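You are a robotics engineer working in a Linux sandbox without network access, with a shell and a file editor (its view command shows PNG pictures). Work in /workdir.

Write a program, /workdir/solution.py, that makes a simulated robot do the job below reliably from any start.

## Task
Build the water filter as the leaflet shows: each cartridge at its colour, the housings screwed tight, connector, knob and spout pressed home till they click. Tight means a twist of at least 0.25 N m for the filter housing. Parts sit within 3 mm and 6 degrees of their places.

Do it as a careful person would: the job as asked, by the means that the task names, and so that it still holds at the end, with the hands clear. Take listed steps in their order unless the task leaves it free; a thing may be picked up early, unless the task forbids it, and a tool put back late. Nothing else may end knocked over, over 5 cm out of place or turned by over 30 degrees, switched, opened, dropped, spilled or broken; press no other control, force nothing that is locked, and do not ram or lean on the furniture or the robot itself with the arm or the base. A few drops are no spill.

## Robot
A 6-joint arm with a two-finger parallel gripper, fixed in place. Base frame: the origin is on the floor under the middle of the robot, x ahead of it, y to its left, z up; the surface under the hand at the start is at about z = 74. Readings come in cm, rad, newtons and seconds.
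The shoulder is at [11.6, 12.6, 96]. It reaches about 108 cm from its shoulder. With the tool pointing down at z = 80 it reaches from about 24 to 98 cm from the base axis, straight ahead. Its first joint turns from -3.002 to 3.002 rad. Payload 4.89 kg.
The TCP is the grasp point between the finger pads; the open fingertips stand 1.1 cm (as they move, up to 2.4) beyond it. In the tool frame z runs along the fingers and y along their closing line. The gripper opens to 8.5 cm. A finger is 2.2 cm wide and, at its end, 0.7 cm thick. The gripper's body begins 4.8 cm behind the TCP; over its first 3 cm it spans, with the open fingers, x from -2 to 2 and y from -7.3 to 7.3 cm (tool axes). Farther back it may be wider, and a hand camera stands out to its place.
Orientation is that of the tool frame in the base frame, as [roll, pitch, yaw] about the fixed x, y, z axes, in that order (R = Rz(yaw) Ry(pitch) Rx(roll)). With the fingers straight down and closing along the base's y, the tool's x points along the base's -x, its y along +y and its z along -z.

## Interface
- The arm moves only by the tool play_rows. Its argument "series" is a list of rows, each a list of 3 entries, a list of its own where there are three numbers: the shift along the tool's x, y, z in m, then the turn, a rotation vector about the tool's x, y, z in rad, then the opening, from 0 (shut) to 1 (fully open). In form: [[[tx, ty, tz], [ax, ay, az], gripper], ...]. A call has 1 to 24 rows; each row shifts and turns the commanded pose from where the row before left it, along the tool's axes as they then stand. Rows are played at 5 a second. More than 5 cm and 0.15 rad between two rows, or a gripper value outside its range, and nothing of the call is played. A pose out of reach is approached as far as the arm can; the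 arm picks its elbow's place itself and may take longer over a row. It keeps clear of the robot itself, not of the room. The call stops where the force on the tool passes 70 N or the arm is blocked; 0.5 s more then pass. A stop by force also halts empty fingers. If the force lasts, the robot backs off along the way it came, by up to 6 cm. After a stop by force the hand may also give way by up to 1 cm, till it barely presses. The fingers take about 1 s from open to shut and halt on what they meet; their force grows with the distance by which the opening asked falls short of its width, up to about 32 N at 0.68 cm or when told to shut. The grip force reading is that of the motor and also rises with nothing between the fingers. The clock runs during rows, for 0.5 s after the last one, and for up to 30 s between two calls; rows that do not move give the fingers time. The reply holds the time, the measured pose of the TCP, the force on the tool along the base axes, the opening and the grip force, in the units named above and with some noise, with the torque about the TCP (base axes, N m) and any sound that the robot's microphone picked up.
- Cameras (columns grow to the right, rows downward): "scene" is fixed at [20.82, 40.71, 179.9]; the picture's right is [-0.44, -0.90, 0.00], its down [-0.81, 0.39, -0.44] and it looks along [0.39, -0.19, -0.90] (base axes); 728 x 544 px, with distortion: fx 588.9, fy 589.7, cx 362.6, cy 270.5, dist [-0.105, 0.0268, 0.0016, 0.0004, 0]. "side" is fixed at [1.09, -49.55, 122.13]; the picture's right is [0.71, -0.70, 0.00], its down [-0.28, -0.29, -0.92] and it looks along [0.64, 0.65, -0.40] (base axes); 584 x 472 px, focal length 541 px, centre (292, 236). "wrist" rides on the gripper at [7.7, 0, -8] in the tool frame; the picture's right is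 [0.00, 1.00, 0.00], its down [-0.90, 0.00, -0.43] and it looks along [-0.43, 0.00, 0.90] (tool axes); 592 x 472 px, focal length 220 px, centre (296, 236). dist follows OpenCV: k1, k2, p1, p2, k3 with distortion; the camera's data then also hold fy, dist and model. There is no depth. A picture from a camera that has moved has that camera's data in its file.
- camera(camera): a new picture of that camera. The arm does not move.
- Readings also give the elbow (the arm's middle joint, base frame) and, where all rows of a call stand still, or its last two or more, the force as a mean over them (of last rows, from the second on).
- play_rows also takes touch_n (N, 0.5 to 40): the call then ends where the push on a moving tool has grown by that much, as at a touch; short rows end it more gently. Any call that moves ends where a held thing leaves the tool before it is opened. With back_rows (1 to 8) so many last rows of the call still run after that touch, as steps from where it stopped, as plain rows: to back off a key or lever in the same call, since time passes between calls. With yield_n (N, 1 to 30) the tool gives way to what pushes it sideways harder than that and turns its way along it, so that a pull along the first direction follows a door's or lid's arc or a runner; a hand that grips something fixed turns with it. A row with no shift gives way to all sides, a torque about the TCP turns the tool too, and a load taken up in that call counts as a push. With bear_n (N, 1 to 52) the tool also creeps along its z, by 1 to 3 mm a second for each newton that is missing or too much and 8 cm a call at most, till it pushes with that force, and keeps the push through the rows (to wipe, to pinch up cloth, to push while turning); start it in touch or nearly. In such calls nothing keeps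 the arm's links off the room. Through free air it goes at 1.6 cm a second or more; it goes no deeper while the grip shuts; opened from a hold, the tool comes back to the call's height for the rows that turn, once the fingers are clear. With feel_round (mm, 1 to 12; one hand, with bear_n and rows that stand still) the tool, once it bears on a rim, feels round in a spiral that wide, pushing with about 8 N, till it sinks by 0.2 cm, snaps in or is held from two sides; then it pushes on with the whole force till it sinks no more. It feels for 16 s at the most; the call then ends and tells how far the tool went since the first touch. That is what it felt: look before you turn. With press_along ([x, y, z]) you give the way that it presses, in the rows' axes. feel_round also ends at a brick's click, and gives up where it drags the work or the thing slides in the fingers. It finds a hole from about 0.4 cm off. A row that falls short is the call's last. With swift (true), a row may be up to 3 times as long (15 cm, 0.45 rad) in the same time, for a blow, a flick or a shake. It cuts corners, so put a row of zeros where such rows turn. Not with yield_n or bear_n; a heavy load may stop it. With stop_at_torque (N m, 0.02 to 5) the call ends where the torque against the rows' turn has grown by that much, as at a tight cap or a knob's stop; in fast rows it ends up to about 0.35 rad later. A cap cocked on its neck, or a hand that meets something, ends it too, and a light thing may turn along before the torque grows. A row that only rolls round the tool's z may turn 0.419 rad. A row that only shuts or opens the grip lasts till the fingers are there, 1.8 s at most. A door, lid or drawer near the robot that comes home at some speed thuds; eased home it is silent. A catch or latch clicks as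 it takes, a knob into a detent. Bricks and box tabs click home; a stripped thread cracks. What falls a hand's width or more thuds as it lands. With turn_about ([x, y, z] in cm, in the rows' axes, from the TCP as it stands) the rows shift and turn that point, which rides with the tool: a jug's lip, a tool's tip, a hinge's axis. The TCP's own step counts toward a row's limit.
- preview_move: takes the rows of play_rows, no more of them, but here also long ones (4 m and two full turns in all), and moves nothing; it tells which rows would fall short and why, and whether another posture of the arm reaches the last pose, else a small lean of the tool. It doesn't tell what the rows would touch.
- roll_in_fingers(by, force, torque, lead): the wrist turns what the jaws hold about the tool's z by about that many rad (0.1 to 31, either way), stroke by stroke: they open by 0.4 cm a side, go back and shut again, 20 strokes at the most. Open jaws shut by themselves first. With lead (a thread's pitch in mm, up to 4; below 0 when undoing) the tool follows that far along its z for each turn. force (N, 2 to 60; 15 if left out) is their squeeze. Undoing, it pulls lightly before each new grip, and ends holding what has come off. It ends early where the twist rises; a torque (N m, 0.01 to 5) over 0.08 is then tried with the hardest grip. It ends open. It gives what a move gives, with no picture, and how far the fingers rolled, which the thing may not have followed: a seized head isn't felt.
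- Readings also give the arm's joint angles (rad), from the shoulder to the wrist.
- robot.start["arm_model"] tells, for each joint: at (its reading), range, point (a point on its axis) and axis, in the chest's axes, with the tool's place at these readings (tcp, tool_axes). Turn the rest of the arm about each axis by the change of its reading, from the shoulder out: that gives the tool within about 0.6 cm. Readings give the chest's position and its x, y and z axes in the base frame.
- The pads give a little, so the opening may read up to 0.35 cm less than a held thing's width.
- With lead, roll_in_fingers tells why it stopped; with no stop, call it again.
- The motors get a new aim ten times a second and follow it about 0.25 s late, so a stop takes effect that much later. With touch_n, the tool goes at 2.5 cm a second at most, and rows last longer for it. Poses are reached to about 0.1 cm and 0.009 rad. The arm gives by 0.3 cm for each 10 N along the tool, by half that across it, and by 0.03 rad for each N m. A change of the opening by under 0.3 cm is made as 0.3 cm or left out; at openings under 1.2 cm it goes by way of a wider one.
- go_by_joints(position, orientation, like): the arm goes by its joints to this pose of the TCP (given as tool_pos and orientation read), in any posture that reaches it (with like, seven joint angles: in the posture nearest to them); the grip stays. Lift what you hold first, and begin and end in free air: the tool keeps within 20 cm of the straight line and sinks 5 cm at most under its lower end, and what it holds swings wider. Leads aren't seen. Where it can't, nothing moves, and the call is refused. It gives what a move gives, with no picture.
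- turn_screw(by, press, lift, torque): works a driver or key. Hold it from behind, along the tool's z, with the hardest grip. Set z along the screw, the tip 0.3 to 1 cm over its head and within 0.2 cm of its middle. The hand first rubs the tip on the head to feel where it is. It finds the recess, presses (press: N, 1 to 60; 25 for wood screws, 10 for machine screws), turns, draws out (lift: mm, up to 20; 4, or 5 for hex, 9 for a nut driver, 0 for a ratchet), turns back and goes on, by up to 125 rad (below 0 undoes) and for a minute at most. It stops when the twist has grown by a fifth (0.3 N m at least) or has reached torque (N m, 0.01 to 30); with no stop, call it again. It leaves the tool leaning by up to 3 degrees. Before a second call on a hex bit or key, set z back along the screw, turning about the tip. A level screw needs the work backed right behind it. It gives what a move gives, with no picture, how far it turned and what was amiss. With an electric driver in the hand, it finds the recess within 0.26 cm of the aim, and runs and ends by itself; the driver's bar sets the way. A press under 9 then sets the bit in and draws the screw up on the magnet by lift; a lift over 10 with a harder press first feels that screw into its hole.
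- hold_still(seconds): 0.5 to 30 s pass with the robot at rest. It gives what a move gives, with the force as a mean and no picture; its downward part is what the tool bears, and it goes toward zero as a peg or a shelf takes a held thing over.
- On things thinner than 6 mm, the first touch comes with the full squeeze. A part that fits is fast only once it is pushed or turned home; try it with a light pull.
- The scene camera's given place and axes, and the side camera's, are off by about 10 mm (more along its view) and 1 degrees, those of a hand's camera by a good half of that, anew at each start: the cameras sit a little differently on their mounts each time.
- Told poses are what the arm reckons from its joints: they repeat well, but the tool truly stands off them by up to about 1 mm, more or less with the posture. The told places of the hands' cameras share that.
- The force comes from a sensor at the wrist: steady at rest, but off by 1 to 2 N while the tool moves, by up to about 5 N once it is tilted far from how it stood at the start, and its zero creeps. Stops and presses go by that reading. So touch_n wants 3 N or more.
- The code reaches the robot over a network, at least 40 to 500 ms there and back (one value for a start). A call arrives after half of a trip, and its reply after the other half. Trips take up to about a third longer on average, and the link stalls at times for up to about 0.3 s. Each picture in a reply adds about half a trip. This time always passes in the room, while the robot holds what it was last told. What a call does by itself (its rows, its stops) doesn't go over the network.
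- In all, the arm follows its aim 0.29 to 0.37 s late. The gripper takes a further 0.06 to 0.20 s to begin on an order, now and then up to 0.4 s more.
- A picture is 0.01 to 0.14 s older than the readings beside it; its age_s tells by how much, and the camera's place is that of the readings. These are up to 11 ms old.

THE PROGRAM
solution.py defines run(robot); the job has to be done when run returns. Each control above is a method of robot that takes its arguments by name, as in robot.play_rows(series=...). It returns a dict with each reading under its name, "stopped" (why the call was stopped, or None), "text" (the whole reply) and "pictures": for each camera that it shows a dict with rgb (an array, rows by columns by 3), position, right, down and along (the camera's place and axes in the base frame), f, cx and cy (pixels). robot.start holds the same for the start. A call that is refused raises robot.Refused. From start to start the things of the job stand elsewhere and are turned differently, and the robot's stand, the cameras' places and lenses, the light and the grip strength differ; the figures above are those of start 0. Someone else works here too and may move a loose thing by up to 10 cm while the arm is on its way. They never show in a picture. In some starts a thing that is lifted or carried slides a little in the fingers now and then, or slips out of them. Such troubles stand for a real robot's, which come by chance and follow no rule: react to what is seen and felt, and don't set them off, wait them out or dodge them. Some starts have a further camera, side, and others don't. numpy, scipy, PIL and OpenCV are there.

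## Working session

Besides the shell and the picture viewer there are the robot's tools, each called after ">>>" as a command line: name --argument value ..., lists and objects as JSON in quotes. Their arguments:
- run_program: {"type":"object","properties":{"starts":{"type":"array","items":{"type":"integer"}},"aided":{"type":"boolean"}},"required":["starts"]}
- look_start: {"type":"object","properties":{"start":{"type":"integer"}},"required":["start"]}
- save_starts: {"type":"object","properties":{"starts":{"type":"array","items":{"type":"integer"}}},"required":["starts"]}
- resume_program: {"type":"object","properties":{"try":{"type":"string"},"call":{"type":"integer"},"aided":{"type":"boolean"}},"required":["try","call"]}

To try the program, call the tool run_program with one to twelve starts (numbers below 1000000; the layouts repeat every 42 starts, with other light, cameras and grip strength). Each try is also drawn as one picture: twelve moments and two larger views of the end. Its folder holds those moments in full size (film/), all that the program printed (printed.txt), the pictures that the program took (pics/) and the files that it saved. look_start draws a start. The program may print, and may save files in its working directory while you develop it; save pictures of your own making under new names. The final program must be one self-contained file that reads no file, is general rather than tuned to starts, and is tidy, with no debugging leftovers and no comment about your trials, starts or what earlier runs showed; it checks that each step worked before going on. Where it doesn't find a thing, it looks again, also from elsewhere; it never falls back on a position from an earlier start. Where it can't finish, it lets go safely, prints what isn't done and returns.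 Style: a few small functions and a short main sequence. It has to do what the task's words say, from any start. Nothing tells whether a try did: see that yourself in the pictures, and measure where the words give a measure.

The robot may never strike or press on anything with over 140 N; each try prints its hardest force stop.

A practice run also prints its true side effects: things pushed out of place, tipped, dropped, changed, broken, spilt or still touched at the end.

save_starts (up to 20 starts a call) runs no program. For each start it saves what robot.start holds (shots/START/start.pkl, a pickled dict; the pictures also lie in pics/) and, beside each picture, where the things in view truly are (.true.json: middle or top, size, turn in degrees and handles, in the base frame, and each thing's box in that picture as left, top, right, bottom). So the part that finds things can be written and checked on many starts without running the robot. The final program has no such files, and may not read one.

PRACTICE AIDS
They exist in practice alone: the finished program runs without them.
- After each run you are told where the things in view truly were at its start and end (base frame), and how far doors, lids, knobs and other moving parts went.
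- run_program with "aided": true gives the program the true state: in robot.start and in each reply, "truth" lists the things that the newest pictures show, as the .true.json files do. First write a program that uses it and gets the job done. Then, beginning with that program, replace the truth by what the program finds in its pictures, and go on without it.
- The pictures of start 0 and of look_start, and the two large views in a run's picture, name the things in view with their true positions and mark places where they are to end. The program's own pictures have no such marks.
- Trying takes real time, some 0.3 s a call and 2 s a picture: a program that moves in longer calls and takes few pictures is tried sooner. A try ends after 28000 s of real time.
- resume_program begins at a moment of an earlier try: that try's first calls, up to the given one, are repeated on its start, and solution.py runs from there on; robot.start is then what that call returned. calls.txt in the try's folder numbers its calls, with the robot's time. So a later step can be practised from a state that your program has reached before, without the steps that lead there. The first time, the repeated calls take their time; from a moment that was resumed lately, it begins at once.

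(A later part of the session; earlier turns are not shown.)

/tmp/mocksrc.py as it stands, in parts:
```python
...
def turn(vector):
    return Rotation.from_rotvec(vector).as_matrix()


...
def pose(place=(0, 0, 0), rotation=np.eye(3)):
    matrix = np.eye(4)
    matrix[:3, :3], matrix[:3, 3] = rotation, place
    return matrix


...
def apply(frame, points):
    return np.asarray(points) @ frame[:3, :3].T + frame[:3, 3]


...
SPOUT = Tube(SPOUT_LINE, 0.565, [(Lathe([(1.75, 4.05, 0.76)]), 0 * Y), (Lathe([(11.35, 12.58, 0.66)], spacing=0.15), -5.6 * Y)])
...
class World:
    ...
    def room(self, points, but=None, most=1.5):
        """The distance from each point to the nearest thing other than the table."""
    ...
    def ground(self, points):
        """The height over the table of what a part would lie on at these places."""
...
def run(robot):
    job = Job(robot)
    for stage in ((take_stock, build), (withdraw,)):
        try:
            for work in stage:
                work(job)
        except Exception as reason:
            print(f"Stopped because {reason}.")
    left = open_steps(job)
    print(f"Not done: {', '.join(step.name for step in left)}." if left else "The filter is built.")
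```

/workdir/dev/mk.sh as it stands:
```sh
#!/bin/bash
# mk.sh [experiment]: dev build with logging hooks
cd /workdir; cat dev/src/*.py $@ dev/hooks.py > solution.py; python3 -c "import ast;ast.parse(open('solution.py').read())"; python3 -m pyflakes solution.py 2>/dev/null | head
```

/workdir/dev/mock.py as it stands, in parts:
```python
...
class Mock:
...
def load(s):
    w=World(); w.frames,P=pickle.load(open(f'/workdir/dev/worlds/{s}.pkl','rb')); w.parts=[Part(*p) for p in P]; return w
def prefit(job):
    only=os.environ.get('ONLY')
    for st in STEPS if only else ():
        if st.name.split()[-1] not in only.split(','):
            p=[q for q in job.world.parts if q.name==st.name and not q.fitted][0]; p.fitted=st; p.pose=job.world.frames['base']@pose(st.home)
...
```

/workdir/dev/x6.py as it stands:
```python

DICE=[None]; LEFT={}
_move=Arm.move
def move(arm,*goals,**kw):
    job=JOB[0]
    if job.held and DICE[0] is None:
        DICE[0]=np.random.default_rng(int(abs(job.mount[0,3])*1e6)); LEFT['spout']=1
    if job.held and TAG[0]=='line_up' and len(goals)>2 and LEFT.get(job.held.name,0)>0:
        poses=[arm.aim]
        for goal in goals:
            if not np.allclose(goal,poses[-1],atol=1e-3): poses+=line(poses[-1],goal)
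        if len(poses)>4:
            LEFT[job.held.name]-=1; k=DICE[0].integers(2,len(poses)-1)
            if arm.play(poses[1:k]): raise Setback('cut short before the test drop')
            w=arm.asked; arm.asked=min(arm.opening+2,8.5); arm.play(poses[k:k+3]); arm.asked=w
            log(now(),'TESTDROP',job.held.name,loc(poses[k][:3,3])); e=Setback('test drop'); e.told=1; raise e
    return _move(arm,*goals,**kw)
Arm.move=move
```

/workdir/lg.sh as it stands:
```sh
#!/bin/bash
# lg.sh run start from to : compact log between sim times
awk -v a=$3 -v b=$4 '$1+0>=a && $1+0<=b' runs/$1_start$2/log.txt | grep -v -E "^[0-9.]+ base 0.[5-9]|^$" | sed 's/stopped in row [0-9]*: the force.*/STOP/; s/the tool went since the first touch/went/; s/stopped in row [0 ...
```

```bash
cd /workdir/dev; cat > m99.py <<'EOF'
import os,sys
os.environ['ONLY']='spout'
import mock; from mock import *
for s in sys.argv[1:]:
  for k in range(4):
    r=Mock(); NOTE.clear(); dice=np.random.default_rng(int(s)*10+k)
    def take_stock(job):
        job.world=w=load(s); job.surveys=1; r.job=job; prefit(job); sp=[q for q in w.parts if q.name=='spout'][0]
        while True:
            P=w.frames['base']@pose([dice.uniform(5,35),dice.uniform(-20,8),0.66],turn(dice.uniform(0,6.28)*Z)@turn((-1)**k*np.pi/2*Y))
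            P[2,3]+=w.ground(apply(P,SPOUT.skin)).max()
            if w.room(apply(P,SPOUT.skin),sp).min()>-0.1: break
        sp.pose=P
    mock.take_stock=take_stock; NS[0]=0
    import io,contextlib; o=io.StringIO()
    with contextlib.redirect_stdout(o):
        try: mock.run(r)
        except KeyboardInterrupt: pass
    print(s,k,'OK' if 'is built' in o.getvalue() else 'FAIL '+o.getvalue()[-150:],'REACH' if 'REACH' in o.getvalue() else '',' | '.join(NOTE).replace('spou:','')[:150],flush=True)
EOF
(timeout 560 python3 m99.py 0 2 4 6 8 10 > /tmp/m0 2>&1 & timeout 560 python3 m99.py 1 3 5 7 9 11 > /tmp/m1 2>&1; wait); cat /tmp/m0 /tmp/m1 | cut -c1-170
```

```text
0 0 OK  lie c30 b-90 l0 | seat c13 b-42 l48 | seat c2 b-28 l28
0 1 OK  (6s inf) | (6s inf) | lie c37 b125 l35 | seat c14 b-57 l33 | seat c3 b-28 l28
0 2 OK  lie c33 b110 l20 | seat c20 b-57 l33 | seat c3 b-28 l28
0 3 OK  seat c12 b-42 l48 | seat c2 b-28 l28
2 0 OK  seat c9 b-35 l55 | seat c2 b-28 l28
2 1 OK  seat c13 b-57 l33 | seat c2 b-28 l28
2 2 OK  seat c24 b-50 l40n | seat c3 b-28 l28
2 3 OK  lie c31 b-90 l0 | seat c12 b-42 l48 | seat c2 b-28 l28
4 0 OK  seat c21 b-57 l33 | seat c3 b-28 l28
4 1 OK  lie c31 b90 l0 | seat c12 b-42 l48 | seat c2 b-28 l28
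4 2 OK  lie c33 b110 l20 | seat c20 b-57 l33 | seat c3 b-28 l28
4 3 OK  seat c13 b-50 l40 | seat c2 b-28 l28
6 0 OK  seat c13 b-42 l48 | seat c2 b-28 l28
6 1 OK  seat c9 b-42 l48 | seat c2 b-28 l28
6 2 OK  lie c31 b90 l0 | seat c13 b-42 l48 | seat c2 b-28 l28
6 3 OK  (4s inf) | (4s inf) | (4s inf) | lie c31 b90 l0 | seat c13 b-42 l48 | seat c4 b-28 l28
8 0 OK  lie c30 b-90 l0 | seat c19 b-57 l33 | seat c3 b-28 l28
8 1 OK  lie c31 b-90 l0 | seat c13 b-57 l33 | seat c2 b-28 l28
8 2 OK  seat c20 b-57 l33 | seat c3 b-28 l28
8 3 OK  seat c10 b-35 l55 | seat c2 b-28 l28
10 0 OK  lie c30 b-90 l0 | seat c13 b-42 l48 | seat c2 b-28 l28
10 1 OK  seat c12 b-42 l48 | seat c2 b-28 l28
10 2 OK  lie c31 b90 l0 | seat c13 b-42 l48 | seat c2 b-28 l28
10 3 OK  lie c33 b110 l20 | seat c12 b-42 l48 | seat c2 b-28 l28
1 0 OK  lie c31 b-90 l0 | seat c19 b-57 l33 | seat c3 b-28 l28
1 1 OK  seat c14 b-57 l33 | seat c2 b-28 l28
1 2 OK  lie c30 b-90 l0 | seat c19 b-57 l33 | seat c3 b-28 l28
1 3 OK  lie c30 b-90 l0 | seat c13 b-57 l33 | seat c2 b-28 l28
3 0 OK  seat c9 b-35 l55 | seat c2 b-28 l28
3 1 OK  seat c12 b-42 l48 | seat c2 b-28 l28
3 2 OK  lie c30 b-90 l0 | seat c13 b-42 l48 | seat c2 b-28 l28
3 3 OK  lie c31 b-90 l0 | seat c12 b-42 l48 | seat c2 b-28 l28
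5 0 OK  lie c33 b110 l20 | seat c13 b-42 l48 | seat c2 b-28 l28
5 1 OK  lie c33 b110 l20 | seat c12 b-42 l48 | seat c2 b-28 l28
5 2 OK  seat c13 b-42 l48 | seat c2 b-28 l28
5 3 OK  seat c13 b-42 l48 | seat c2 b-28 l28
7 0 OK  lie c30 b-90 l0 | seat c13 b-42 l48 | seat c2 b-28 l28
7 1 OK  lie c30 b-90 l0 | seat c12 b-42 l48 | seat c2 b-28 l28
7 2 OK  seat c10 b-35 l55 | seat c2 b-28 l28
7 3 OK  lie c33 b110 l20 | seat c12 b-42 l48 | seat c2 b-28 l28
9 0 OK  seat c9 b-35 l55 | seat c2 b-28 l28
9 1 OK  lie c30 b-90 l0 | seat c12 b-42 l48 | seat c2 b-28 l28
9 2 OK  lie c30 b-90 l0 | seat c13 b-42 l48 | seat c2 b-28 l28
9 3 OK  seat c12 b-42 l48 | seat c2 b-28 l28
11 0 OK  seat c18 b50 l40 | seat c2 b-28 l28
11 1 OK  lie c36 b90 l0 | seat c13 b-57 l33 | seat c2 b-28 l28
11 2 OK  seat c10 b-35 l55 | seat c2 b-28 l28
11 3 OK  lie c31 b90 l0 | seat c13 b-57 l33 | seat c2 b-28 l28
```

```bash
cd /workdir; dev/mk.sh dev/x6.py; cp -r dev/src dev/old/src_run027
```

```text
(no output)
```

>>> run_program --starts '[226,228,235,149,150,151,152,153,154,155,156,157]' --aided true

```text
start 226: the program ran to its end; ended at 2082 s after 976 calls; force stops 0; side effects: filter spout is still touched; picture: runs/027_start226/film.png
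truly, at the start (base frame, cm): filter base middle [56.3, 19.9, 76.6], turned -95.0 degrees; housing seal middle [53.0, 58.5, 75.9], turned -90.0 degrees; sediment cartridge middle [78.4, 48.2, 75.8], turned 92.0 degrees; end cap middle [59.7, 68.1, 74.6], turned 93.0 degrees; housing seal middle [53.0, 51.5, 75.9], turned -90.0 degrees; carbon cartridge middle [63.2, 45.6, 79.2], turned -168.0 degrees; end cap middle [61.0, 51.5, 75.6], turned -90.0 degrees; housing seal middle [53.0, 44.5, 75.9], turned -90.0 degrees; mineral cartridge middle [75.3, 57.6, 78.2], turned 28.0 degrees; end cap middle [68.0, 20.3, 74.6], turned -100.0 degrees; spout collar middle [78.0, -11.8, 74.6], turned 40.0 degrees; filter housing middle [69.0, -6.7, 79.9], turned -90.0 degrees; filter housing middle [69.0, -14.5, 79.9], turned -90.0 degrees; filter housing middle [77.1, -24.1, 77.3], turned 0.0 degrees; hose connector middle [55.6, -2.0, 75.1], turned 74.0 degrees; filter spout middle [56.3, -22.5, 82.9], turned -90.0 degrees
truly, at the end (base frame, cm): filter base middle [56.2, 19.9, 76.6], turned -96.0 degrees; housing seal middle [55.7, 14.2, 77.0], turned -142.0 degrees; sediment cartridge middle [57.3, 31.1, 81.0], turned -66.0 degrees; end cap middle [55.7, 14.2, 85.0], turned 58.0 degrees; housing seal middle [56.5, 22.5, 77.0], turned -115.0 degrees; carbon cartridge middle [56.5, 22.6, 81.0], turned 172.0 degrees; end cap middle [56.5, 22.7, 85.0], turned -110.0 degrees; housing seal middle [57.3, 31.0, 77.0], turned -111.0 degrees; mineral cartridge middle [55.7, 14.2, 81.0], turned -7.0 degrees; end cap middle [57.3, 31.0, 85.0], turned -148.0 degrees; spout collar middle [56.7, 7.8, 77.4], turned 126.0 degrees; filter housing middle [57.3, 31.1, 82.1], turned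 -57.0 degrees; filter housing middle [56.5, 22.6, 82.1], turned -57.0 degrees; filter housing middle [55.7, 14.1, 82.1], turned 142.0 degrees; hose connector middle [57.8, 36.4, 78.8], turned 170.0 degrees; filter spout middle [43.5, 32.2, 78.8], turned -106.0 degrees
1097  the collar is no longer there
1125  the collar did not come between the fingers
1146  the collar was not found
1364  the spout slipped out of the fingers
1705  the spout could not be taken the right way up
1987  the spout could not be taken the right way up
2036  a move was cut short (the arm fell short)
2063  a move was cut short (the arm fell short)
2067  a move was cut short (the arm fell short)
2071  a move was cut short (the arm fell short)
2075  a move was cut short (the arm fell short)
2079  a move was cut short (the arm fell short)
Stopped because a move was cut short (the arm fell short).
2081  a move was cut short (the arm fell short)
Stopped because a move was cut short (the arm fell short).
Not done: spout.
end 2081 cpu 443

start 228: the program ran to its end; ended at 1602 s after 829 calls; force stops 0; side effects: none; picture: runs/027_start228/film.png
truly, at the start (base frame, cm): filter base middle [70.9, 18.5, 76.6], turned -85.0 degrees; housing seal middle [63.0, 58.5, 75.9], turned -90.0 degrees; sediment cartridge middle [87.8, 51.4, 78.2], turned 89.0 degrees; end cap middle [53.0, 48.8, 74.6], turned 174.0 degrees; housing seal middle [63.0, 51.5, 75.9], turned -90.0 degrees; carbon cartridge middle [89.9, 44.1, 75.8], turned -93.0 degrees; end cap middle [71.0, 51.5, 75.6], turned -90.0 degrees; housing seal middle [63.0, 44.5, 75.9], turned -90.0 degrees; mineral cartridge middle [78.3, 61.8, 79.2], turned -177.0 degrees; end cap middle [59.8, 12.5, 74.6],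 turned -13.0 degrees; spout collar middle [54.6, 4.8, 74.6], turned 14.0 degrees; filter housing middle [90.4, -10.4, 76.8], turned -7.0 degrees; filter housing middle [91.9, -21.1, 76.8], turned -39.0 degrees; filter housing middle [79.0, -22.3, 79.9], turned -90.0 degrees; hose connector middle [61.6, -9.8, 75.9], turned 32.0 degrees; filter spout middle [66.3, -22.5, 82.9], turned -90.0 degrees
truly, at the end (base frame, cm): filter base middle [70.9, 18.5, 76.6], turned -85.0 degrees; housing seal middle [71.4, 12.7, 77.0], turned -115.0 degrees; sediment cartridge middle [70.0, 29.6, 81.0], turned 80.0 degrees; end cap middle [70.7, 21.2, 85.0], turned 134.0 degrees; housing seal middle [70.7, 21.1, 77.0], turned -114.0 degrees; carbon cartridge middle [70.7, 21.2, 81.0], turned -113.0 degrees; end cap middle [71.4, 12.7, 85.0], turned -130.0 degrees; housing seal middle [70.0, 29.6, 77.0], turned -115.0 degrees; mineral cartridge middle [71.4, 12.7, 81.0], turned 163.0 degrees; end cap middle [69.9, 29.7, 85.0], turned 22.0 degrees; spout collar middle [73.5, 6.7, 77.4], turned -154.0 degrees; filter housing middle [70.7, 21.2, 82.1], turned -104.0 degrees; filter housing middle [71.4, 12.7, 82.1], turned -75.0 degrees; filter housing middle [69.9, 29.6, 82.1], turned -49.0 degrees; hose connector middle [69.5, 35.0, 78.8], turned 134.0 degrees; filter spout middle [70.7, 6.4, 84.8], turned -85.0 degrees
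316  a move was cut short (stopped in row 11: the held thing left the tool;
830  the housing slipped out of the fingers
1080  a move was cut short (stopped in row 7: the held thing left the tool; 
1203  the collar slipped out of the fingers
1261  a move was cut short (stopped in row 16: the held thing left the tool;
1545  the spout stands loose in its socket
The filter is built.
end 1601 cpu 311

start 235: the program ran to its end; ended at 1451 s after 703 calls; force stops 0; side effects: none; picture: runs/027_start235/film.png
truly, at the start (base frame, cm): filter base middle [60.4, 19.8, 76.6], turned -93.0 degrees; housing seal middle [53.0, 58.5, 75.9], turned -90.0 degrees; sediment cartridge middle [71.5, 53.4, 79.2], turned -96.0 degrees; end cap middle [57.4, 68.7, 74.6], turned 25.0 degrees; housing seal middle [53.0, 51.5, 75.9], turned -90.0 degrees; carbon cartridge middle [72.1, 45.7, 79.2], turned 108.0 degrees; end cap middle [61.0, 51.5, 75.6], turned -90.0 degrees; housing seal middle [53.0, 44.5, 75.9], turned -90.0 degrees; mineral cartridge middle [79.9, 67.7, 75.9], turned -87.0 degrees; end cap middle [48.8, 68.4, 74.6], turned 11.0 degrees; spout collar middle [45.2, 10.1, 74.6], turned 87.0 degrees; filter housing middle [69.0, -6.7, 79.9], turned -90.0 degrees; filter housing middle [69.6, -13.7, 77.7], turned 159.0 degrees; filter housing middle [81.0, -23.6, 76.8], turned -56.0 degrees; hose connector middle [47.8, -5.1, 75.1], turned -116.0 degrees; filter spout middle [56.3, -22.5, 82.9], turned -90.0 degrees
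truly, at the end (base frame, cm): filter base middle [60.4, 19.8, 76.6], turned -93.0 degrees; housing seal middle [60.1, 14.1, 77.0], turned -138.0 degrees; sediment cartridge middle [61.0, 31.0, 81.0], turned -109.0 degrees; end cap middle [60.1, 14.0, 85.0], turned -9.0 degrees; housing seal middle [60.6, 22.5, 77.0], turned -106.0 degrees; carbon cartridge middle [60.6, 22.5, 81.0], turned 91.0 degrees; end cap middle [61.0, 31.1, 85.0], turned -92.0 degrees; housing seal middle [60.9, 31.0, 77.0], turned -109.0 degrees; mineral cartridge middle [60.1, 14.0, 81.0], turned -64.0 degrees; end cap middle [60.6, 22.6, 85.0], turned -22.0 degrees; spout collar middle [61.5, 7.7, 77.4], turned 159.0 degrees; filter housing middle [61.0, 31.0, 82.1], turned -69.0 degrees; filter housing middle [60.5, 22.5, 82.1], turned -114.0 degrees; filter housing middle [60.1, 14.0, 82.1], turned -123.0 degrees; hose connector middle [61.2, 36.4, 78.8], turned 99.0 degrees; filter spout middle [58.7, 7.9, 84.8], turned -92.0 degrees
627  a move was cut short (stopped in row 7: the held thing left the tool; 
1288  the spout stands loose in its socket
1376  the spout stands loose in its socket
The filter is built.
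end 1450 cpu 240

start 149: the program ran to its end; ended at 1393 s after 606 calls; force stops 0; side effects: none; picture: runs/027_start149/film.png
truly, at the start (base frame, cm): filter base middle [72.7, -6.6, 76.6], turned -89.0 degrees; housing seal middle [68.0, 33.5, 75.9], turned -90.0 degrees; sediment cartridge middle [90.8, 24.6, 78.2], turned 156.0 degrees; end cap middle [79.1, 47.2, 74.6], turned -95.0 degrees; housing seal middle [68.0, 26.5, 75.9], turned -90.0 degrees; carbon cartridge middle [82.9, 8.6, 78.2], turned 79.0 degrees; end cap middle [76.0, 26.5, 75.6], turned -90.0 degrees; housing seal middle [68.0, 19.5, 75.9], turned -90.0 degrees; mineral cartridge middle [77.5, 32.8, 79.2], turned 2.0 degrees; end cap middle [54.1, 6.6, 74.6], turned 71.0 degrees; spout collar middle [62.4, -14.2, 74.6], turned -92.0 degrees; filter housing middle [84.0, -31.7, 79.9], turned -90.0 degrees; filter housing middle [84.0, -39.5, 79.9], turned -90.0 degrees; filter housing middle [84.0, -47.3, 79.9], turned -90.0 degrees; hose connector middle [62.6, -28.2, 74.9], turned 177.0 degrees; filter spout middle [71.3, -47.5, 82.9], turned -90.0 degrees
truly, at the end (base frame, cm): filter base middle [72.7, -6.5, 76.6], turned -89.0 degrees; housing seal middle [72.9, -12.3, 77.0], turned -136.0 degrees; sediment cartridge middle [72.5, 4.7, 81.0], turned 130.0 degrees; end cap middle [72.7, -3.9, 85.0], turned -138.0 degrees; housing seal middle [72.6, -3.9, 77.0], turned -119.0 degrees; carbon cartridge middle [72.7, -3.8, 81.0], turned 76.0 degrees; end cap middle [72.5, 4.7, 85.0], turned -101.0 degrees; housing seal middle [72.4, 4.6, 77.0], turned -105.0 degrees; mineral cartridge middle [72.9, -12.4, 81.0], turned -41.0 degrees; end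 cap middle [72.9, -12.4, 85.0], turned 9.0 degrees; spout collar middle [74.7, -18.5, 77.4], turned 29.0 degrees; filter housing middle [72.5, 4.7, 82.1], turned -80.0 degrees; filter housing middle [72.7, -3.8, 82.1], turned -80.0 degrees; filter housing middle [72.9, -12.3, 82.1], turned -80.0 degrees; hose connector middle [72.4, 10.0, 78.8], turned -179.0 degrees; filter spout middle [71.8, -18.6, 84.8], turned -89.0 degrees
360  a move was cut short (stopped in row 7: the held thing left the tool; 
1322  the spout stands loose in its socket
The filter is built.
end 1392 cpu 231

start 150: the program ran to its end; ended at 1200 s after 612 calls; force stops 0; side effects: none; picture: runs/027_start150/film.png
truly, at the start (base frame, cm): filter base middle [61.6, -26.4, 76.6], turned -86.0 degrees; housing seal middle [55.4, 14.1, 75.9], turned -79.0 degrees; sediment cartridge middle [71.9, 14.5, 79.2], turned 20.0 degrees; end cap middle [44.7, -14.4, 74.6], turned -111.0 degrees; housing seal middle [56.7, 7.2, 75.9], turned -79.0 degrees; carbon cartridge middle [72.9, -7.4, 78.2], turned -17.0 degrees; end cap middle [64.6, 8.7, 75.6], turned -79.0 degrees; housing seal middle [58.1, 0.3, 75.9], turned -79.0 degrees; mineral cartridge middle [77.0, 18.3, 78.2], turned -168.0 degrees; end cap middle [92.3, 4.9, 74.6], turned 175.0 degrees; spout collar middle [48.4, -35.3, 74.6], turned 33.0 degrees; filter housing middle [74.0, -51.7, 79.9], turned -90.0 degrees; filter housing middle [74.0, -59.5, 79.9], turned -90.0 degrees; filter housing middle [82.8, -63.7, 76.7], turned -67.0 degrees; hose connector middle [55.0, -50.9, 75.9], turned -4.0 degrees; filter spout middle [61.3, -67.5, 82.9], turned -90.0 degrees
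truly, at the end (base frame, cm): filter base middle [61.6, -26.4, 76.6], turned -86.0 degrees; housing seal middle [61.4, -23.6, 77.0], turned -120.0 degrees; sediment cartridge middle [60.8, -15.3, 81.0], turned -5.0 degrees; end cap middle [60.8, -15.3, 85.0], turned -93.0 degrees; housing seal middle [60.8, -15.2, 77.0], turned -74.0 degrees; carbon cartridge middle [61.4, -23.7, 81.0], turned -43.0 degrees; end cap middle [61.4, -23.7, 85.0], turned -120.0 degrees; housing seal middle [62.0, -32.1, 77.0], turned -105.0 degrees; mineral cartridge middle [62.0, -32.2, 81.0], turned 151.0 degrees; end cap middle [62.0, -32.2, 85.0], turned 135.0 degrees; spout collar middle [64.0, -38.2, 77.4], turned 172.0 degrees; filter housing middle [60.8, -15.2, 82.1], turned -79.0 degrees; filter housing middle [61.4, -23.7, 82.1], turned -94.0 degrees; filter housing middle [62.0, -32.2, 82.1], turned 51.0 degrees; hose connector middle [60.4, -9.8, 78.8], turned 80.0 degrees; filter spout middle [61.2, -38.5, 84.8], turned -86.0 degrees
1142  the spout stands loose in its socket
The filter is built.
end 1199 cpu 262

start 151: the program ran to its end; ended at 1667 s after 814 calls; force stops 0; side effects: none; picture: runs/027_start151/film.png
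truly, at the start (base frame, cm): filter base middle [60.4, 19.8, 76.6], turned -93.0 degrees; housing seal middle [53.0, 58.5, 75.9], turned -90.0 degrees; sediment cartridge middle [71.5, 53.4, 79.2], turned -96.0 degrees; end cap middle [57.4, 68.7, 74.6], turned 25.0 degrees; housing seal middle [53.0, 51.5, 75.9], turned -90.0 degrees; carbon cartridge middle [72.1, 45.7, 79.2], turned 108.0 degrees; end cap middle [61.0, 51.5, 75.6], turned -90.0 degrees; housing seal middle [53.0, 44.5, 75.9], turned -90.0 degrees; mineral cartridge middle [80.0, 67.6, 75.9], turned -87.0 degrees; end cap middle [48.8, 68.4, 74.6], turned 11.0 degrees; spout collar middle [45.2, 10.1, 74.6], turned 87.0 degrees; filter housing middle [69.0, -6.7, 79.9], turned -90.0 degrees; filter housing middle [69.6, -13.7, 77.7], turned 159.0 degrees; filter housing middle [81.0, -23.6, 76.8], turned -56.0 degrees; hose connector middle [47.8, -5.1, 75.1], turned -116.0 degrees; filter spout middle [56.3, -22.5, 82.9], turned -90.0 degrees
truly, at the end (base frame, cm): filter base middle [60.4, 19.7, 76.6], turned -93.0 degrees; housing seal middle [60.1, 13.9, 77.0], turned -139.0 degrees; sediment cartridge middle [61.0, 30.9, 81.0], turned -114.0 degrees; end cap middle [60.2, 13.9, 85.0], turned -23.0 degrees; housing seal middle [60.5, 22.4, 77.0], turned -106.0 degrees; carbon cartridge middle [60.5, 22.4, 81.0], turned 91.0 degrees; end cap middle [60.9, 30.9, 85.0], turned -108.0 degrees; housing seal middle [60.9, 30.9, 77.0], turned -106.0 degrees; mineral cartridge middle [60.2, 13.9, 81.0], turned -61.0 degrees; end cap middle [60.6, 22.5, 85.0], turned -22.0 degrees; spout collar middle [61.5, 7.7, 77.4], turned 160.0 degrees; filter housing middle [60.9, 30.9, 82.1], turned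 -70.0 degrees; filter housing middle [60.5, 22.4, 82.1], turned 0.0 degrees; filter housing middle [60.1, 13.9, 82.1], turned -124.0 degrees; hose connector middle [61.2, 36.3, 78.8], turned 88.0 degrees; filter spout middle [58.7, 7.9, 84.8], turned -94.0 degrees
112  the seal does not sit right
963  the knob was not found
1036  the knob lies where it can't be gripped
1055  the knob was not found
1604  the spout stands loose in its socket
The filter is built.
end 1666 cpu 271

start 152: the program ran to its end; ended at 1178 s after 557 calls; force stops 0; side effects: none; picture: runs/027_start152/film.png
truly, at the start (base frame, cm): filter base middle [59.6, 20.5, 76.6], turned -88.0 degrees; housing seal middle [53.0, 58.5, 75.9], turned -90.0 degrees; sediment cartridge middle [72.1, 51.1, 79.2], turned -23.0 degrees; end cap middle [49.9, 68.1, 74.6], turned 57.0 degrees; housing seal middle [53.0, 51.5, 75.9], turned -90.0 degrees; carbon cartridge middle [65.0, 43.1, 79.2], turned 96.0 degrees; end cap middle [61.0, 51.5, 75.6], turned -90.0 degrees; housing seal middle [53.0, 44.5, 75.9], turned -90.0 degrees; mineral cartridge middle [73.2, 64.8, 78.2], turned -154.0 degrees; end cap middle [83.9, 45.3, 74.6], turned 98.0 degrees; spout collar middle [43.1, -0.2, 74.6], turned -26.0 degrees; filter housing middle [69.0, -6.7, 79.9], turned -90.0 degrees; filter housing middle [69.0, -14.5, 79.9], turned -90.0 degrees; filter housing middle [77.4, -16.7, 76.7], turned -63.0 degrees; hose connector middle [44.7, -8.0, 74.9], turned 19.0 degrees; filter spout middle [56.3, -22.5, 82.9], turned -90.0 degrees
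truly, at the end (base frame, cm): filter base middle [59.5, 20.4, 76.6], turned -88.0 degrees; housing seal middle [59.6, 14.6, 77.0], turned -134.0 degrees; sediment cartridge middle [59.2, 31.6, 81.0], turned -37.0 degrees; end cap middle [59.4, 23.1, 85.0], turned 29.0 degrees; housing seal middle [59.4, 23.0, 77.0], turned -118.0 degrees; carbon cartridge middle [59.4, 23.1, 81.0], turned 77.0 degrees; end cap middle [59.2, 31.6, 85.0], turned -103.0 degrees; housing seal middle [59.2, 31.5, 77.0], turned -105.0 degrees; mineral cartridge middle [59.6, 14.6, 81.0], turned 177.0 degrees; end cap middle [59.7, 14.6, 85.0], turned 141.0 degrees; spout collar middle [61.5, 8.5, 77.4], turned 65.0 degrees; filter housing middle [59.2, 31.6, 82.1], turned -50.0 degrees; filter housing middle [59.4, 23.1, 82.1], turned -56.0 degrees; filter housing middle [59.7, 14.6, 82.1], turned 149.0 degrees; hose connector middle [59.0, 37.0, 78.8], turned 174.0 degrees; filter spout middle [58.7, 8.4, 84.8], turned -89.0 degrees
1028  the spout did not come between the fingers
1117  the spout stands loose in its socket
The filter is built.
end 1178 cpu 221

start 153: the program ran to its end; ended at 1154 s after 573 calls; force stops 0; side effects: none; picture: runs/027_start153/film.png
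truly, at the start (base frame, cm): filter base middle [61.1, -16.7, 76.6], turned -84.0 degrees; housing seal middle [58.0, 23.5, 75.9], turned -90.0 degrees; sediment cartridge middle [82.2, 18.5, 78.2], turned -159.0 degrees; end cap middle [89.9, 10.6, 74.6], turned -135.0 degrees; housing seal middle [58.0, 16.5, 75.9], turned -90.0 degrees; carbon cartridge middle [74.0, 9.5, 79.2], turned -90.0 degrees; end cap middle [66.0, 16.5, 75.6], turned -90.0 degrees; housing seal middle [58.0, 9.5, 75.9], turned -90.0 degrees; mineral cartridge middle [72.3, 31.8, 78.2], turned -11.0 degrees; end cap middle [67.4, 7.7, 75.6], turned 64.0 degrees; spout collar middle [87.0, -41.6, 74.6], turned 83.0 degrees; filter housing middle [71.7, -39.2, 77.7], turned 90.0 degrees; filter housing middle [74.0, -49.5, 79.9], turned -90.0 degrees; filter housing middle [74.0, -57.3, 79.9], turned -90.0 degrees; hose connector middle [50.4, -41.6, 74.9], turned 126.0 degrees; filter spout middle [61.3, -57.5, 82.9], turned -90.0 degrees
truly, at the end (base frame, cm): filter base middle [61.0, -16.7, 76.6], turned -84.0 degrees; housing seal middle [61.7, -22.4, 77.0], turned -144.0 degrees; sediment cartridge middle [59.8, -5.6, 81.0], turned 177.0 degrees; end cap middle [61.7, -22.5, 85.0], turned -129.0 degrees; housing seal middle [60.7, -14.1, 77.0], turned -114.0 degrees; carbon cartridge middle [60.8, -14.0, 81.0], turned -114.0 degrees; end cap middle [60.8, -14.0, 85.0], turned -129.0 degrees; housing seal middle [59.8, -5.5, 77.0], turned -115.0 degrees; mineral cartridge middle [61.6, -22.5, 81.0], turned -65.0 degrees; end cap middle [59.9, -5.6, 85.0], turned 40.0 degrees; spout collar middle [63.9, -28.4, 77.4], turned 119.0 degrees; filter housing middle [61.7, -22.5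, 82.1], turned -56.0 degrees; filter housing middle [59.9, -5.5, 82.1], turned -75.0 degrees; filter housing middle [60.8, -14.0, 82.1], turned 44.0 degrees; hose connector middle [59.3, -0.2, 78.8], turned 35.0 degrees; filter spout middle [61.1, -28.7, 84.8], turned -84.0 degrees
106  the seal does not sit right
1096  the spout stands loose in its socket
The filter is built.
end 1154 cpu 231

start 154: the program ran to its end; ended at 1175 s after 595 calls; force stops 0; side effects: none; picture: runs/027_start154/film.png
truly, at the start (base frame, cm): filter base middle [40.8, 55.2, 76.6], turned -40.0 degrees; housing seal middle [8.4, 77.4, 75.9], turned -39.0 degrees; sediment cartridge middle [34.5, 89.0, 78.2], turned 144.0 degrees; end cap middle [9.3, 86.4, 75.2], turned 144.0 degrees; housing seal middle [13.8, 73.0, 75.9], turned -39.0 degrees; carbon cartridge middle [29.3, 80.9, 79.2], turned -39.0 degrees; end cap middle [18.8, 79.1, 75.6], turned -39.0 degrees; housing seal middle [19.2, 68.5, 75.9], turned -39.0 degrees; mineral cartridge middle [29.3, 94.7, 78.2], turned -158.0 degrees; end cap middle [22.3, 56.6, 74.6], turned -51.0 degrees; spout collar middle [46.5, 31.2, 74.6], turned -21.0 degrees; filter housing middle [73.0, 48.2, 76.7], turned 133.0 degrees; filter housing middle [73.2, 38.5, 79.9], turned -45.0 degrees; filter housing middle [78.7, 33.0, 79.9], turned -45.0 degrees; hose connector middle [53.9, 35.2, 75.9], turned -108.0 degrees; filter spout middle [69.9, 23.9, 82.9], turned -45.0 degrees
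truly, at the end (base frame, cm): filter base middle [40.8, 55.1, 76.6], turned -40.0 degrees; housing seal middle [45.2, 51.4, 77.0], turned -80.0 degrees; sediment cartridge middle [32.3, 62.4, 81.0], turned 134.0 degrees; end cap middle [45.3, 51.4, 85.0], turned 89.0 degrees; housing seal middle [38.8, 56.7, 77.0], turned -65.0 degrees; carbon cartridge middle [38.8, 56.9, 81.0], turned -50.0 degrees; end cap middle [38.8, 56.8, 85.0], turned -65.0 degrees; housing seal middle [32.4, 62.3, 77.0], turned -50.0 degrees; mineral cartridge middle [45.3, 51.3, 81.0], turned 161.0 degrees; end cap middle [32.3, 62.3, 85.0], turned -46.0 degrees; spout collar middle [51.1, 48.5, 77.4], turned 89.0 degrees; filter housing middle [45.3, 51.3, 82.1], turned -164.0 degrees; filter housing middle [32.3, 62.3, 82.1], turned -2.0 degrees; filter housing middle [38.8, 56.8, 82.1], turned -3.0 degrees; hose connector middle [28.2, 65.8, 78.8], turned 54.0 degrees; filter spout middle [49.2, 46.4, 84.8], turned -41.0 degrees
922  a move was cut short (the arm fell short)
1118  the spout stands loose in its socket
The filter is built.
end 1174 cpu 231

start 155: the program ran to its end; ended at 1589 s after 648 calls; force stops 0; side effects: none; picture: runs/027_start155/film.png
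truly, at the start (base frame, cm): filter base middle [65.4, 19.6, 76.6], turned -82.0 degrees; housing seal middle [58.0, 58.5, 75.9], turned -90.0 degrees; sediment cartridge middle [85.2, 53.2, 75.8], turned -7.0 degrees; end cap middle [63.3, 67.7, 74.6], turned 17.0 degrees; housing seal middle [58.0, 51.5, 75.9], turned -90.0 degrees; carbon cartridge middle [76.8, 46.2, 79.2], turned -36.0 degrees; end cap middle [66.0, 51.5, 75.6], turned -90.0 degrees; housing seal middle [58.0, 44.5, 75.9], turned -90.0 degrees; mineral cartridge middle [82.3, 59.6, 78.2], turned 16.0 degrees; end cap middle [49.5, 21.6, 74.6], turned -51.0 degrees; spout collar middle [87.2, -21.3, 74.6], turned 13.0 degrees; filter housing middle [83.7, -9.6, 76.7], turned 162.0 degrees; filter housing middle [74.0, -14.5, 79.9], turned -90.0 degrees; filter housing middle [74.0, -22.3, 79.9], turned -90.0 degrees; hose connector middle [55.8, -10.5, 75.9], turned -114.0 degrees; filter spout middle [61.3, -22.5, 82.9], turned -90.0 degrees
truly, at the end (base frame, cm): filter base middle [65.4, 19.6, 76.6], turned -82.0 degrees; housing seal middle [66.2, 13.9, 77.0], turned -127.0 degrees; sediment cartridge middle [64.0, 30.7, 81.0], turned -160.0 degrees; end cap middle [63.3, 67.7, 74.6], turned 17.0 degrees; housing seal middle [65.3, 23.6, 78.1], turned 74.0 degrees; carbon cartridge middle [42.0, 36.5, 78.2], turned 46.0 degrees; end cap middle [66.0, 51.5, 75.6], turned -90.0 degrees; housing seal middle [64.0, 30.7, 77.0], turned -116.0 degrees; mineral cartridge middle [82.3, 59.6, 78.2], turned 16.0 degrees; end cap middle [49.5, 21.6, 74.6], turned -51.0 degrees; spout collar middle [87.2, -21.3, 74.6], turned 13.0 degrees; filter housing middle [83.7, -9.6, 76.7], turned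 162.0 degrees; filter housing middle [74.0, -14.5, 79.9], turned -90.0 degrees; filter housing middle [74.0, -22.3, 79.9], turned -90.0 degrees; hose connector middle [55.8, -10.5, 75.9], turned -114.0 degrees; filter spout middle [61.3, -22.5, 82.9], turned -90.0 degrees
97  a move was cut short (stopped in row 18: the held thing left the tool;
484  the carbon cartridge did not go home
608  the carbon cartridge did not go home
729  the carbon cartridge did not go home
852  the carbon cartridge did not go home
977  the carbon cartridge did not go home
1100  the carbon cartridge did not go home
1224  the carbon cartridge did not go home
1337  the carbon cartridge did not go home
1450  the carbon cartridge did not go home
1573  the carbon cartridge did not go home
Stopped because the carbon cartridge did not go home.
Not done: carbon cartridge, mineral cartridge, cap, cap, cap, housing, housing, housing, knob, connector, collar, spout.
end 1589 cpu 106

start 156: the program ran to its end; ended at 1492 s after 696 calls; force stops 0; side effects: none; picture: runs/027_start156/film.png
truly, at the start (base frame, cm): filter base middle [62.2, 14.4, 76.6], turned -99.0 degrees; housing seal middle [58.0, 53.5, 75.9], turned -90.0 degrees; sediment cartridge middle [72.7, 42.6, 79.2], turned -29.0 degrees; end cap middle [38.7, 35.6, 74.6], turned -35.0 degrees; housing seal middle [58.0, 46.5, 75.9], turned -90.0 degrees; carbon cartridge middle [84.9, 40.6, 75.8], turned -92.0 degrees; end cap middle [66.0, 46.5, 75.6], turned -90.0 degrees; housing seal middle [58.0, 39.5, 75.9], turned -90.0 degrees; mineral cartridge middle [82.9, 52.3, 75.8], turned 90.0 degrees; end cap middle [46.7, 62.7, 74.6], turned -146.0 degrees; spout collar middle [49.6, -12.0,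 74.6], turned -48.0 degrees; filter housing middle [74.0, -11.7, 79.9], turned -90.0 degrees; filter housing middle [74.0, -19.5, 79.9], turned -90.0 degrees; filter housing middle [83.2, -26.1, 76.8], turned 64.0 degrees; hose connector middle [54.1, -5.0, 74.9], turned 57.0 degrees; filter spout middle [61.3, -27.5, 82.9], turned -90.0 degrees
truly, at the end (base frame, cm): filter base middle [62.2, 14.4, 76.6], turned -100.0 degrees; housing seal middle [61.2, 8.8, 77.0], turned -127.0 degrees; sediment cartridge middle [64.1, 25.4, 81.0], turned -54.0 degrees; end cap middle [64.1, 25.4, 85.0], turned -45.0 degrees; housing seal middle [62.6, 17.0, 77.0], turned -115.0 degrees; carbon cartridge middle [62.6, 17.0, 81.0], turned -89.0 degrees; end cap middle [61.2, 8.7, 85.0], turned -115.0 degrees; housing seal middle [64.0, 25.4, 77.0], turned -117.0 degrees; mineral cartridge middle [61.2, 8.7, 81.0], turned 50.0 degrees; end cap middle [62.7, 17.1, 85.0], turned -171.0 degrees; spout collar middle [61.7, 2.3, 77.4], turned 47.0 degrees; filter housing middle [64.0, 25.5, 82.1], turned -47.0 degrees; filter housing middle [62.6, 17.1, 82.1], turned -62.0 degrees; filter housing middle [61.2, 8.7, 82.1], turned 118.0 degrees; hose connector middle [65.0, 30.8, 78.8], turned -14.0 degrees; filter spout middle [59.0, 2.8, 84.8], turned -100.0 degrees
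250  the carbon cartridge was not found
1084  the connector has something in the way of the fingers
1104  the connector has something in the way of the fingers
1429  the spout stands loose in its socket
The filter is built.
end 1492 cpu 265

start 157: the program ran to its end; ended at 878 s after 455 calls; force stops 0; side effects: none; picture: runs/027_start157/film.png
truly, at the start (base frame, cm): filter base middle [59.3, 13.8, 76.6], turned -97.0 degrees; housing seal middle [53.0, 53.5, 75.9], turned -90.0 degrees; sediment cartridge middle [71.8, 45.8, 79.2], turned -86.0 degrees; end cap middle [67.9, 52.3, 75.6], turned -126.0 degrees; housing seal middle [53.0, 46.5, 75.9], turned -90.0 degrees; carbon cartridge middle [69.0, 39.5, 79.2], turned -90.0 degrees; end cap middle [61.0, 46.5, 75.6], turned -90.0 degrees; housing seal middle [53.0, 39.5, 75.9], turned -90.0 degrees; mineral cartridge middle [73.7, 62.1, 78.2], turned -13.0 degrees; end cap middle [82.7, 47.3, 74.6], turned -164.0 degrees; spout collar middle [80.2, -19.2, 74.6], turned -50.0 degrees; filter housing middle [69.0, -11.7, 79.9], turned -90.0 degrees; filter housing middle [69.0, -19.5, 79.9], turned -90.0 degrees; filter housing middle [69.0, -27.3, 79.9], turned -90.0 degrees; hose connector middle [43.5, -7.6, 74.9], turned -39.0 degrees; filter spout middle [56.3, -27.5, 82.9], turned -90.0 degrees
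truly, at the end (base frame, cm): filter base middle [59.3, 13.8, 76.6], turned -97.0 degrees; housing seal middle [58.6, 8.1, 77.0], turned -127.0 degrees; sediment cartridge middle [60.6, 24.9, 81.0], turned -108.0 degrees; end cap middle [59.7, 16.5, 85.0], turned -162.0 degrees; housing seal middle [59.6, 16.4, 77.0], turned -128.0 degrees; carbon cartridge middle [59.6, 16.4, 81.0], turned -97.0 degrees; end cap middle [60.6, 24.9, 85.0], turned -111.0 degrees; housing seal middle [60.6, 24.9, 77.0], turned -109.0 degrees; mineral cartridge middle [58.7, 8.1, 81.0], turned -50.0 degrees; end cap middle [58.6, 8.0, 85.0], turned -141.0 degrees; spout collar middle [80.2, -19.2, 74.6], turned -50.0 degrees; filter housing middle [60.6, 24.9, 82.1], turned -59.0 degrees; filter housing middle [59.6, 16.5, 82.1], turned -58.0 degrees; filter housing middle [58.6, 8.0, 82.1], turned -58.0 degrees; hose connector middle [61.2, 30.3, 78.8], turned 163.0 degrees; filter spout middle [56.3, -27.5, 82.9], turned -90.0 degrees
836  the collar was not found
851  there is no clear way
854  there is no clear way
858  there is no clear way
861  there is no clear way
865  there is no clear way
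868  there is no clear way
871  there is no clear way
875  there is no clear way
878  there is no clear way
Stopped because there is no clear way.
878  there is no clear way
Stopped because there is no clear way.
Not done: collar, spout.
end 878 cpu 115
```

```bash
cd /workdir; ./lg.sh 027 155 60 500 170 | grep -v "insert touch" | head -90; echo; ./lg.sh 027 157 780 860 190
```

```text
80.20 #16 inspect seal True 0.88 [-25.75 -3.91 1.93] moved [-0.04 0.01 -0.02] err[0.00 -0.01 0.01] t0/0
80.20 grasp 0 s cost 0.63 slant 0.00 lean 0.00 gap 1.50 seats True roll -0.05
90.00 picked w 0.67 f 29.00 [0.01 0.00 -0.14]
97.00 SLID line_up seal [0.22 1.77 4.97] tilt 24 / 0.51 w 0.00 down [0.01 0.00 1.00]
    97.00 line_up at [-8.78 0.67 11.36] F [-0.60 0.00 -0.10] Tz 0.01 w 0.00 stopped in row 18: the held thing left the tool; the commanded pose is now the measured one
97.00 SETBACK line_up a move was cut short (stopped in row 18: the held thing left the tool; the commanded pose is now the measured one)
97.00 recover
101.00 search_near
109.90 audit
109.90 refind_base
122.80 #25 inspect seal True 0.91 [-12.76 -0.63 4.18] moved [-0.00 0.00 0.00] err[0.04 0.02 0.05] t24/24
122.80 ease_seal
    130.60 poke touch=4 at [-14.56 -4.04 5.25] F [-0.10 -0.40 0.50] Tz 0.00 w 0.00 STOP
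140.70 #27 inspect seal True 0.88 [-11.49 -0.24 4.23] moved [0.56 -1.21 0.05] err[0.05 -0.02 0.10] t24/25
140.70 ease_seal
159.70 #29 inspect seal True 0.64 [-11.19 -0.09 3.82] moved [0.19 -0.27 -0.41] err[-0.09 -0.11 -0.22] t24/20
159.70 ease_seal
178.00 #31 inspect seal True 0.60 [-11.22 -0.04 3.92] moved [0.05 0.03 0.10] err[-0.00 0.03 -0.12] t29/14
178.00 ease_seal
194.30 #33 inspect seal True 0.87 [-11.24 0.01 3.03] moved [0.04 0.03 -0.89] err[0.06 -0.04 -0.01] t0/0
194.30 ease_seal
215.60 #35 inspect seal True 0.83 [-11.24 0.03 3.03] moved [0.02 0.00 0.00] err[0.06 -0.02 -0.01] t0/0
218.40 #36 SITS seal 0.90 [-0.05 0.01 0.00] deg 0.29 err[0.10 -0.05 -0.03] t0/0
218.40 DONE seal err[0.10 -0.05 -0.03] t0/0 
225.80 #38 inspect seal True 0.91 [-32.66 -2.99 1.93] moved [-0.01 -0.04 -0.01] err[0.04 0.01 0.02] t0/0
225.80 grasp 0 s cost 0.63 slant 0.00 lean 0.01 gap 1.50 seats True roll -0.16
236.20 picked w 0.64 f 29.70 [0.02 0.00 -0.22]
244.30 #40 inhand 0.70 0.68 [0.02 0.04 0.03] deg 2.10 err[-0.00 0.04 0.05] t2/4
247.20 #41 inhand 0.80 0.78 [0.02 0.01 -0.02] deg 1.50 err[0.05 -0.04 0.10] t1/2
249.00 drop_seal
250.40 SLID drop_seal seal [0.92 -0.09 -0.23] tilt 16 / 6.96 w 0.45 down [0.06 -0.13 0.99]
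    253.20 drop_seal touch=3 at [-4.81 -0.10 7.40] F [-1.10 -1.10 1.20] Tz -0.01 w 0.39 STOP
    254.80 drop_seal touch=3 at [-4.81 -0.11 7.40] F [-0.50 -1.70 0.90] Tz 0.01 w 0.39 STOP
258.70 #42 SITS seal 0.33 [0.01 0.06 -0.04] deg 1.14 err[-0.16 1.03 -1.25] t0/25
258.70 DONE seal err[-0.16 1.03 -1.25] t0/25 
266.40 #44 inspect seal True 0.88 [-39.56 -1.95 1.91] moved [-0.01 -0.03 -0.04] err[0.06 0.01 -0.01] t0/0
266.40 grasp 0 s cost 0.63 slant 0.00 lean 0.00 gap 1.50 seats True roll 0.18
276.90 picked w 0.67 f 29.50 [0.01 0.00 -0.17]
287.30 #46 inhand 0.86 0.85 [-0.00 0.02 -0.13] deg 1.11 err[-0.06 -0.02 0.10] t1/1
290.20 #47 inhand 0.84 0.83 [0.01 0.01 -0.02] deg 0.31 err[0.01 -0.01 0.09] t0/1
292.10 drop_seal
    295.30 drop_seal touch=3 at [3.87 0.54 7.02] F [0.00 -0.70 0.60] Tz 0.01 w 0.64 STOP
    296.90 drop_seal touch=3 at [3.83 0.53 6.97] F [0.50 -0.90 0.50] Tz 0.01 w 0.64 STOP
300.20 #48 SITS seal 0.85 [-0.08 0.06 0.01] deg 0.68 err[0.12 -0.03 -0.07] t0/0
300.20 DONE seal err[0.12 -0.03 -0.07] t0/0 
307.20 #50 inspect sediment cartridge True 0.92 [-30.69 24.11 1.89] moved [0.03 -0.02 -0.12] err[0.01 -0.03 0.09] t90/90
307.20 grasp 1 s cost 25.12 slant -35.00 lean 55.50 gap 0.80 seats False roll -2.69
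320.90 picked w 3.72 f 30.10 [0.02 0.00 0.05]
323.30 set_down
331.00 #52 inhand 0.88 0.90 [0.02 -0.01 -0.00] deg 0.13 err[-0.03 0.02 -0.00] t0/180
    335.40 set_down touch=3 at [-19.76 -21.55 9.12] F [-0.20 -2.00 0.90] Tz 0.17 w 3.67 STOP
343.30 #54 inspect sediment cartridge True 0.79 [-20.00 -20.99 4.31] moved [0.00 -0.01 -0.04] err[-0.01 0.01 0.01] t0/180
343.30 grasp 0 s cost 0.46 slant 0.00 lean 0.01 gap 1.50 seats True roll 0.01
352.90 picked w 3.67 f 29.70 [0.00 0.00 0.05]
358.90 #56 inhand 0.72 0.73 [0.03 -0.00 -0.10] deg 0.02 err[0.09 -0.11 0.12] t0/180
361.90 #57 inhand 0.70 0.74 [0.02 0.00 -0.03] deg 0.25 err[0.06 -0.07 0.02] t0/180
368.40 inserted short 0.15 [-0.01 -0.00]
371.60 #58 SITS sediment cartridge 0.88 [0.01 -0.00 0.26] deg 0.51 err[0.07 -0.09 -0.01] t0/180
371.60 DONE sediment cartridge err[0.07 -0.09 -0.01] t0/180 
378.10 #60 inspect carbon cartridge True 0.79 [-24.90 14.85 5.20] moved [0.04 0.00 -0.15] err[0.02 0.00 -0.01] t0/0
378.10 grasp 1 s cost 0.46 slant -0.00 lean 0.01 gap 1.50 seats True roll -0.10
388.60 picked w 3.75 f 29.70 [0.03 0.00 -0.04]
398.80 #62 inhand 0.75 0.76 [0.02 0.00 -0.08] deg 0.10 err[-0.00 -0.01 0.09] t0/0
401.70 #63 inhand 0.77 0.77 [0.02 -0.00 -0.01] deg 0.04 err[0.00 -0.06 0.01] t0/0
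    423.50 insert bear_=6 feel_=3 at [-2.78 0.16 12.17] F [0.00 -2.00 3.90] Tz 0.00 w 3.72 went: [0.05, 0.06, 0.0]
424.70 NOT INSERTED short 2.11 [0.11 0.06]
428.10 #64 inhand 0.77 0.75 [0.03 -0.00 -0.01] deg 1.16 err[0.01 -0.13 0.08] t1/1
431.10 #65 inhand 0.81 0.81 [0.00 0.00 -0.00] deg 0.07 err[-0.00 -0.05 0.06] t0/0
    452.90 insert bear_=6 feel_=4 at [-2.80 -0.36 12.02] F [-0.20 -1.30 4.30] Tz -0.01 w 3.67 went: [-0.37, 0.04, -0.1]
454.10 NOT INSERTED short 1.96 [-0.39 -0.01]
457.50 #66 inhand 0.79 0.74 [-0.09 -0.00 -0.00] deg 3.69 err[0.03 -0.02 0.10] t4/4
460.40 #67 inhand 0.78 0.78 [0.01 -0.00 -0.02] deg 0.11 err[0.02 -0.08 0.05] t0/0
    481.80 insert bear_=6 feel_=5 at [-2.99 -0.25 12.11] F [-1.50 -10.10 4.90] Tz -0.01 w 3.67 went: [-0.42, 0.24, 0.01]
483.00 NOT INSERTED short 2.08 [-0.40 0.16]
484.80 SETBACK fit_part the carbon cartridge did not go home
484.80 recover
487.10 put_aside
487.10 set_down
491.70 #68 inhand 0.79 0.74 [-0.07 -0.00 -0.03] deg 3.71 err[0.05 -0.09 0.00] t4/4
    495.60 set_down touch=3 at [-20.04 -20.71 7.30] F [0.20 -1.20 0.30] Tz -0.01 w 3.67 STOP

787.70 picked w 1.79 f 32.50 [0.01 0.00 0.00]
796.90 #98 inhand 0.78 0.77 [-0.02 0.00 -0.01] deg 0.58 err[-0.02 -0.05 0.12] t1/1
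799.50 #99 inhand 0.76 0.77 [0.00 0.00 0.00] deg 0.05 err[0.00 -0.01 0.08] t0/1
    803.40 insert touch=4 at [-17.08 -1.72 6.50] F [0.80 1.10 0.60] Tz -0.22 w 1.79
    804.80 insert touch=4 at [-17.07 -1.78 6.31] F [0.70 1.50 2.00] Tz -0.23 w 1.79 STOP
    813.20 insert bear_=25 feel_=3 at [-17.04 -1.83 6.04] F [1.30 1.90 1.50] Tz -0.26 w 1.79 went: [-0.04, -0.02, -0.23] heard: snap SANK
813.20 inserted short 0.03 [0.01 -0.03]
816.40 DONE connector err[0.02 -0.04 0.00] t0/0 
826.70 search_near
836.40 #106 inspect collar False 0.50 [43.92 -35.81 1.69] moved [0.00 0.00 0.00] err[13.52 -60.32 1.00] t53/0
836.40 SETBACK find_loose the collar was not found
836.40 recover
851.10 search_everywhere
851.10 survey
851.10 SETBACK survey there is no clear way
851.10 recover
854.50 search_everywhere
854.50 survey
854.50 SETBACK survey there is no clear way
854.50 recover
858.10 search_everywhere
858.10 survey
858.10 SETBACK survey there is no clear way
858.10 recover
```

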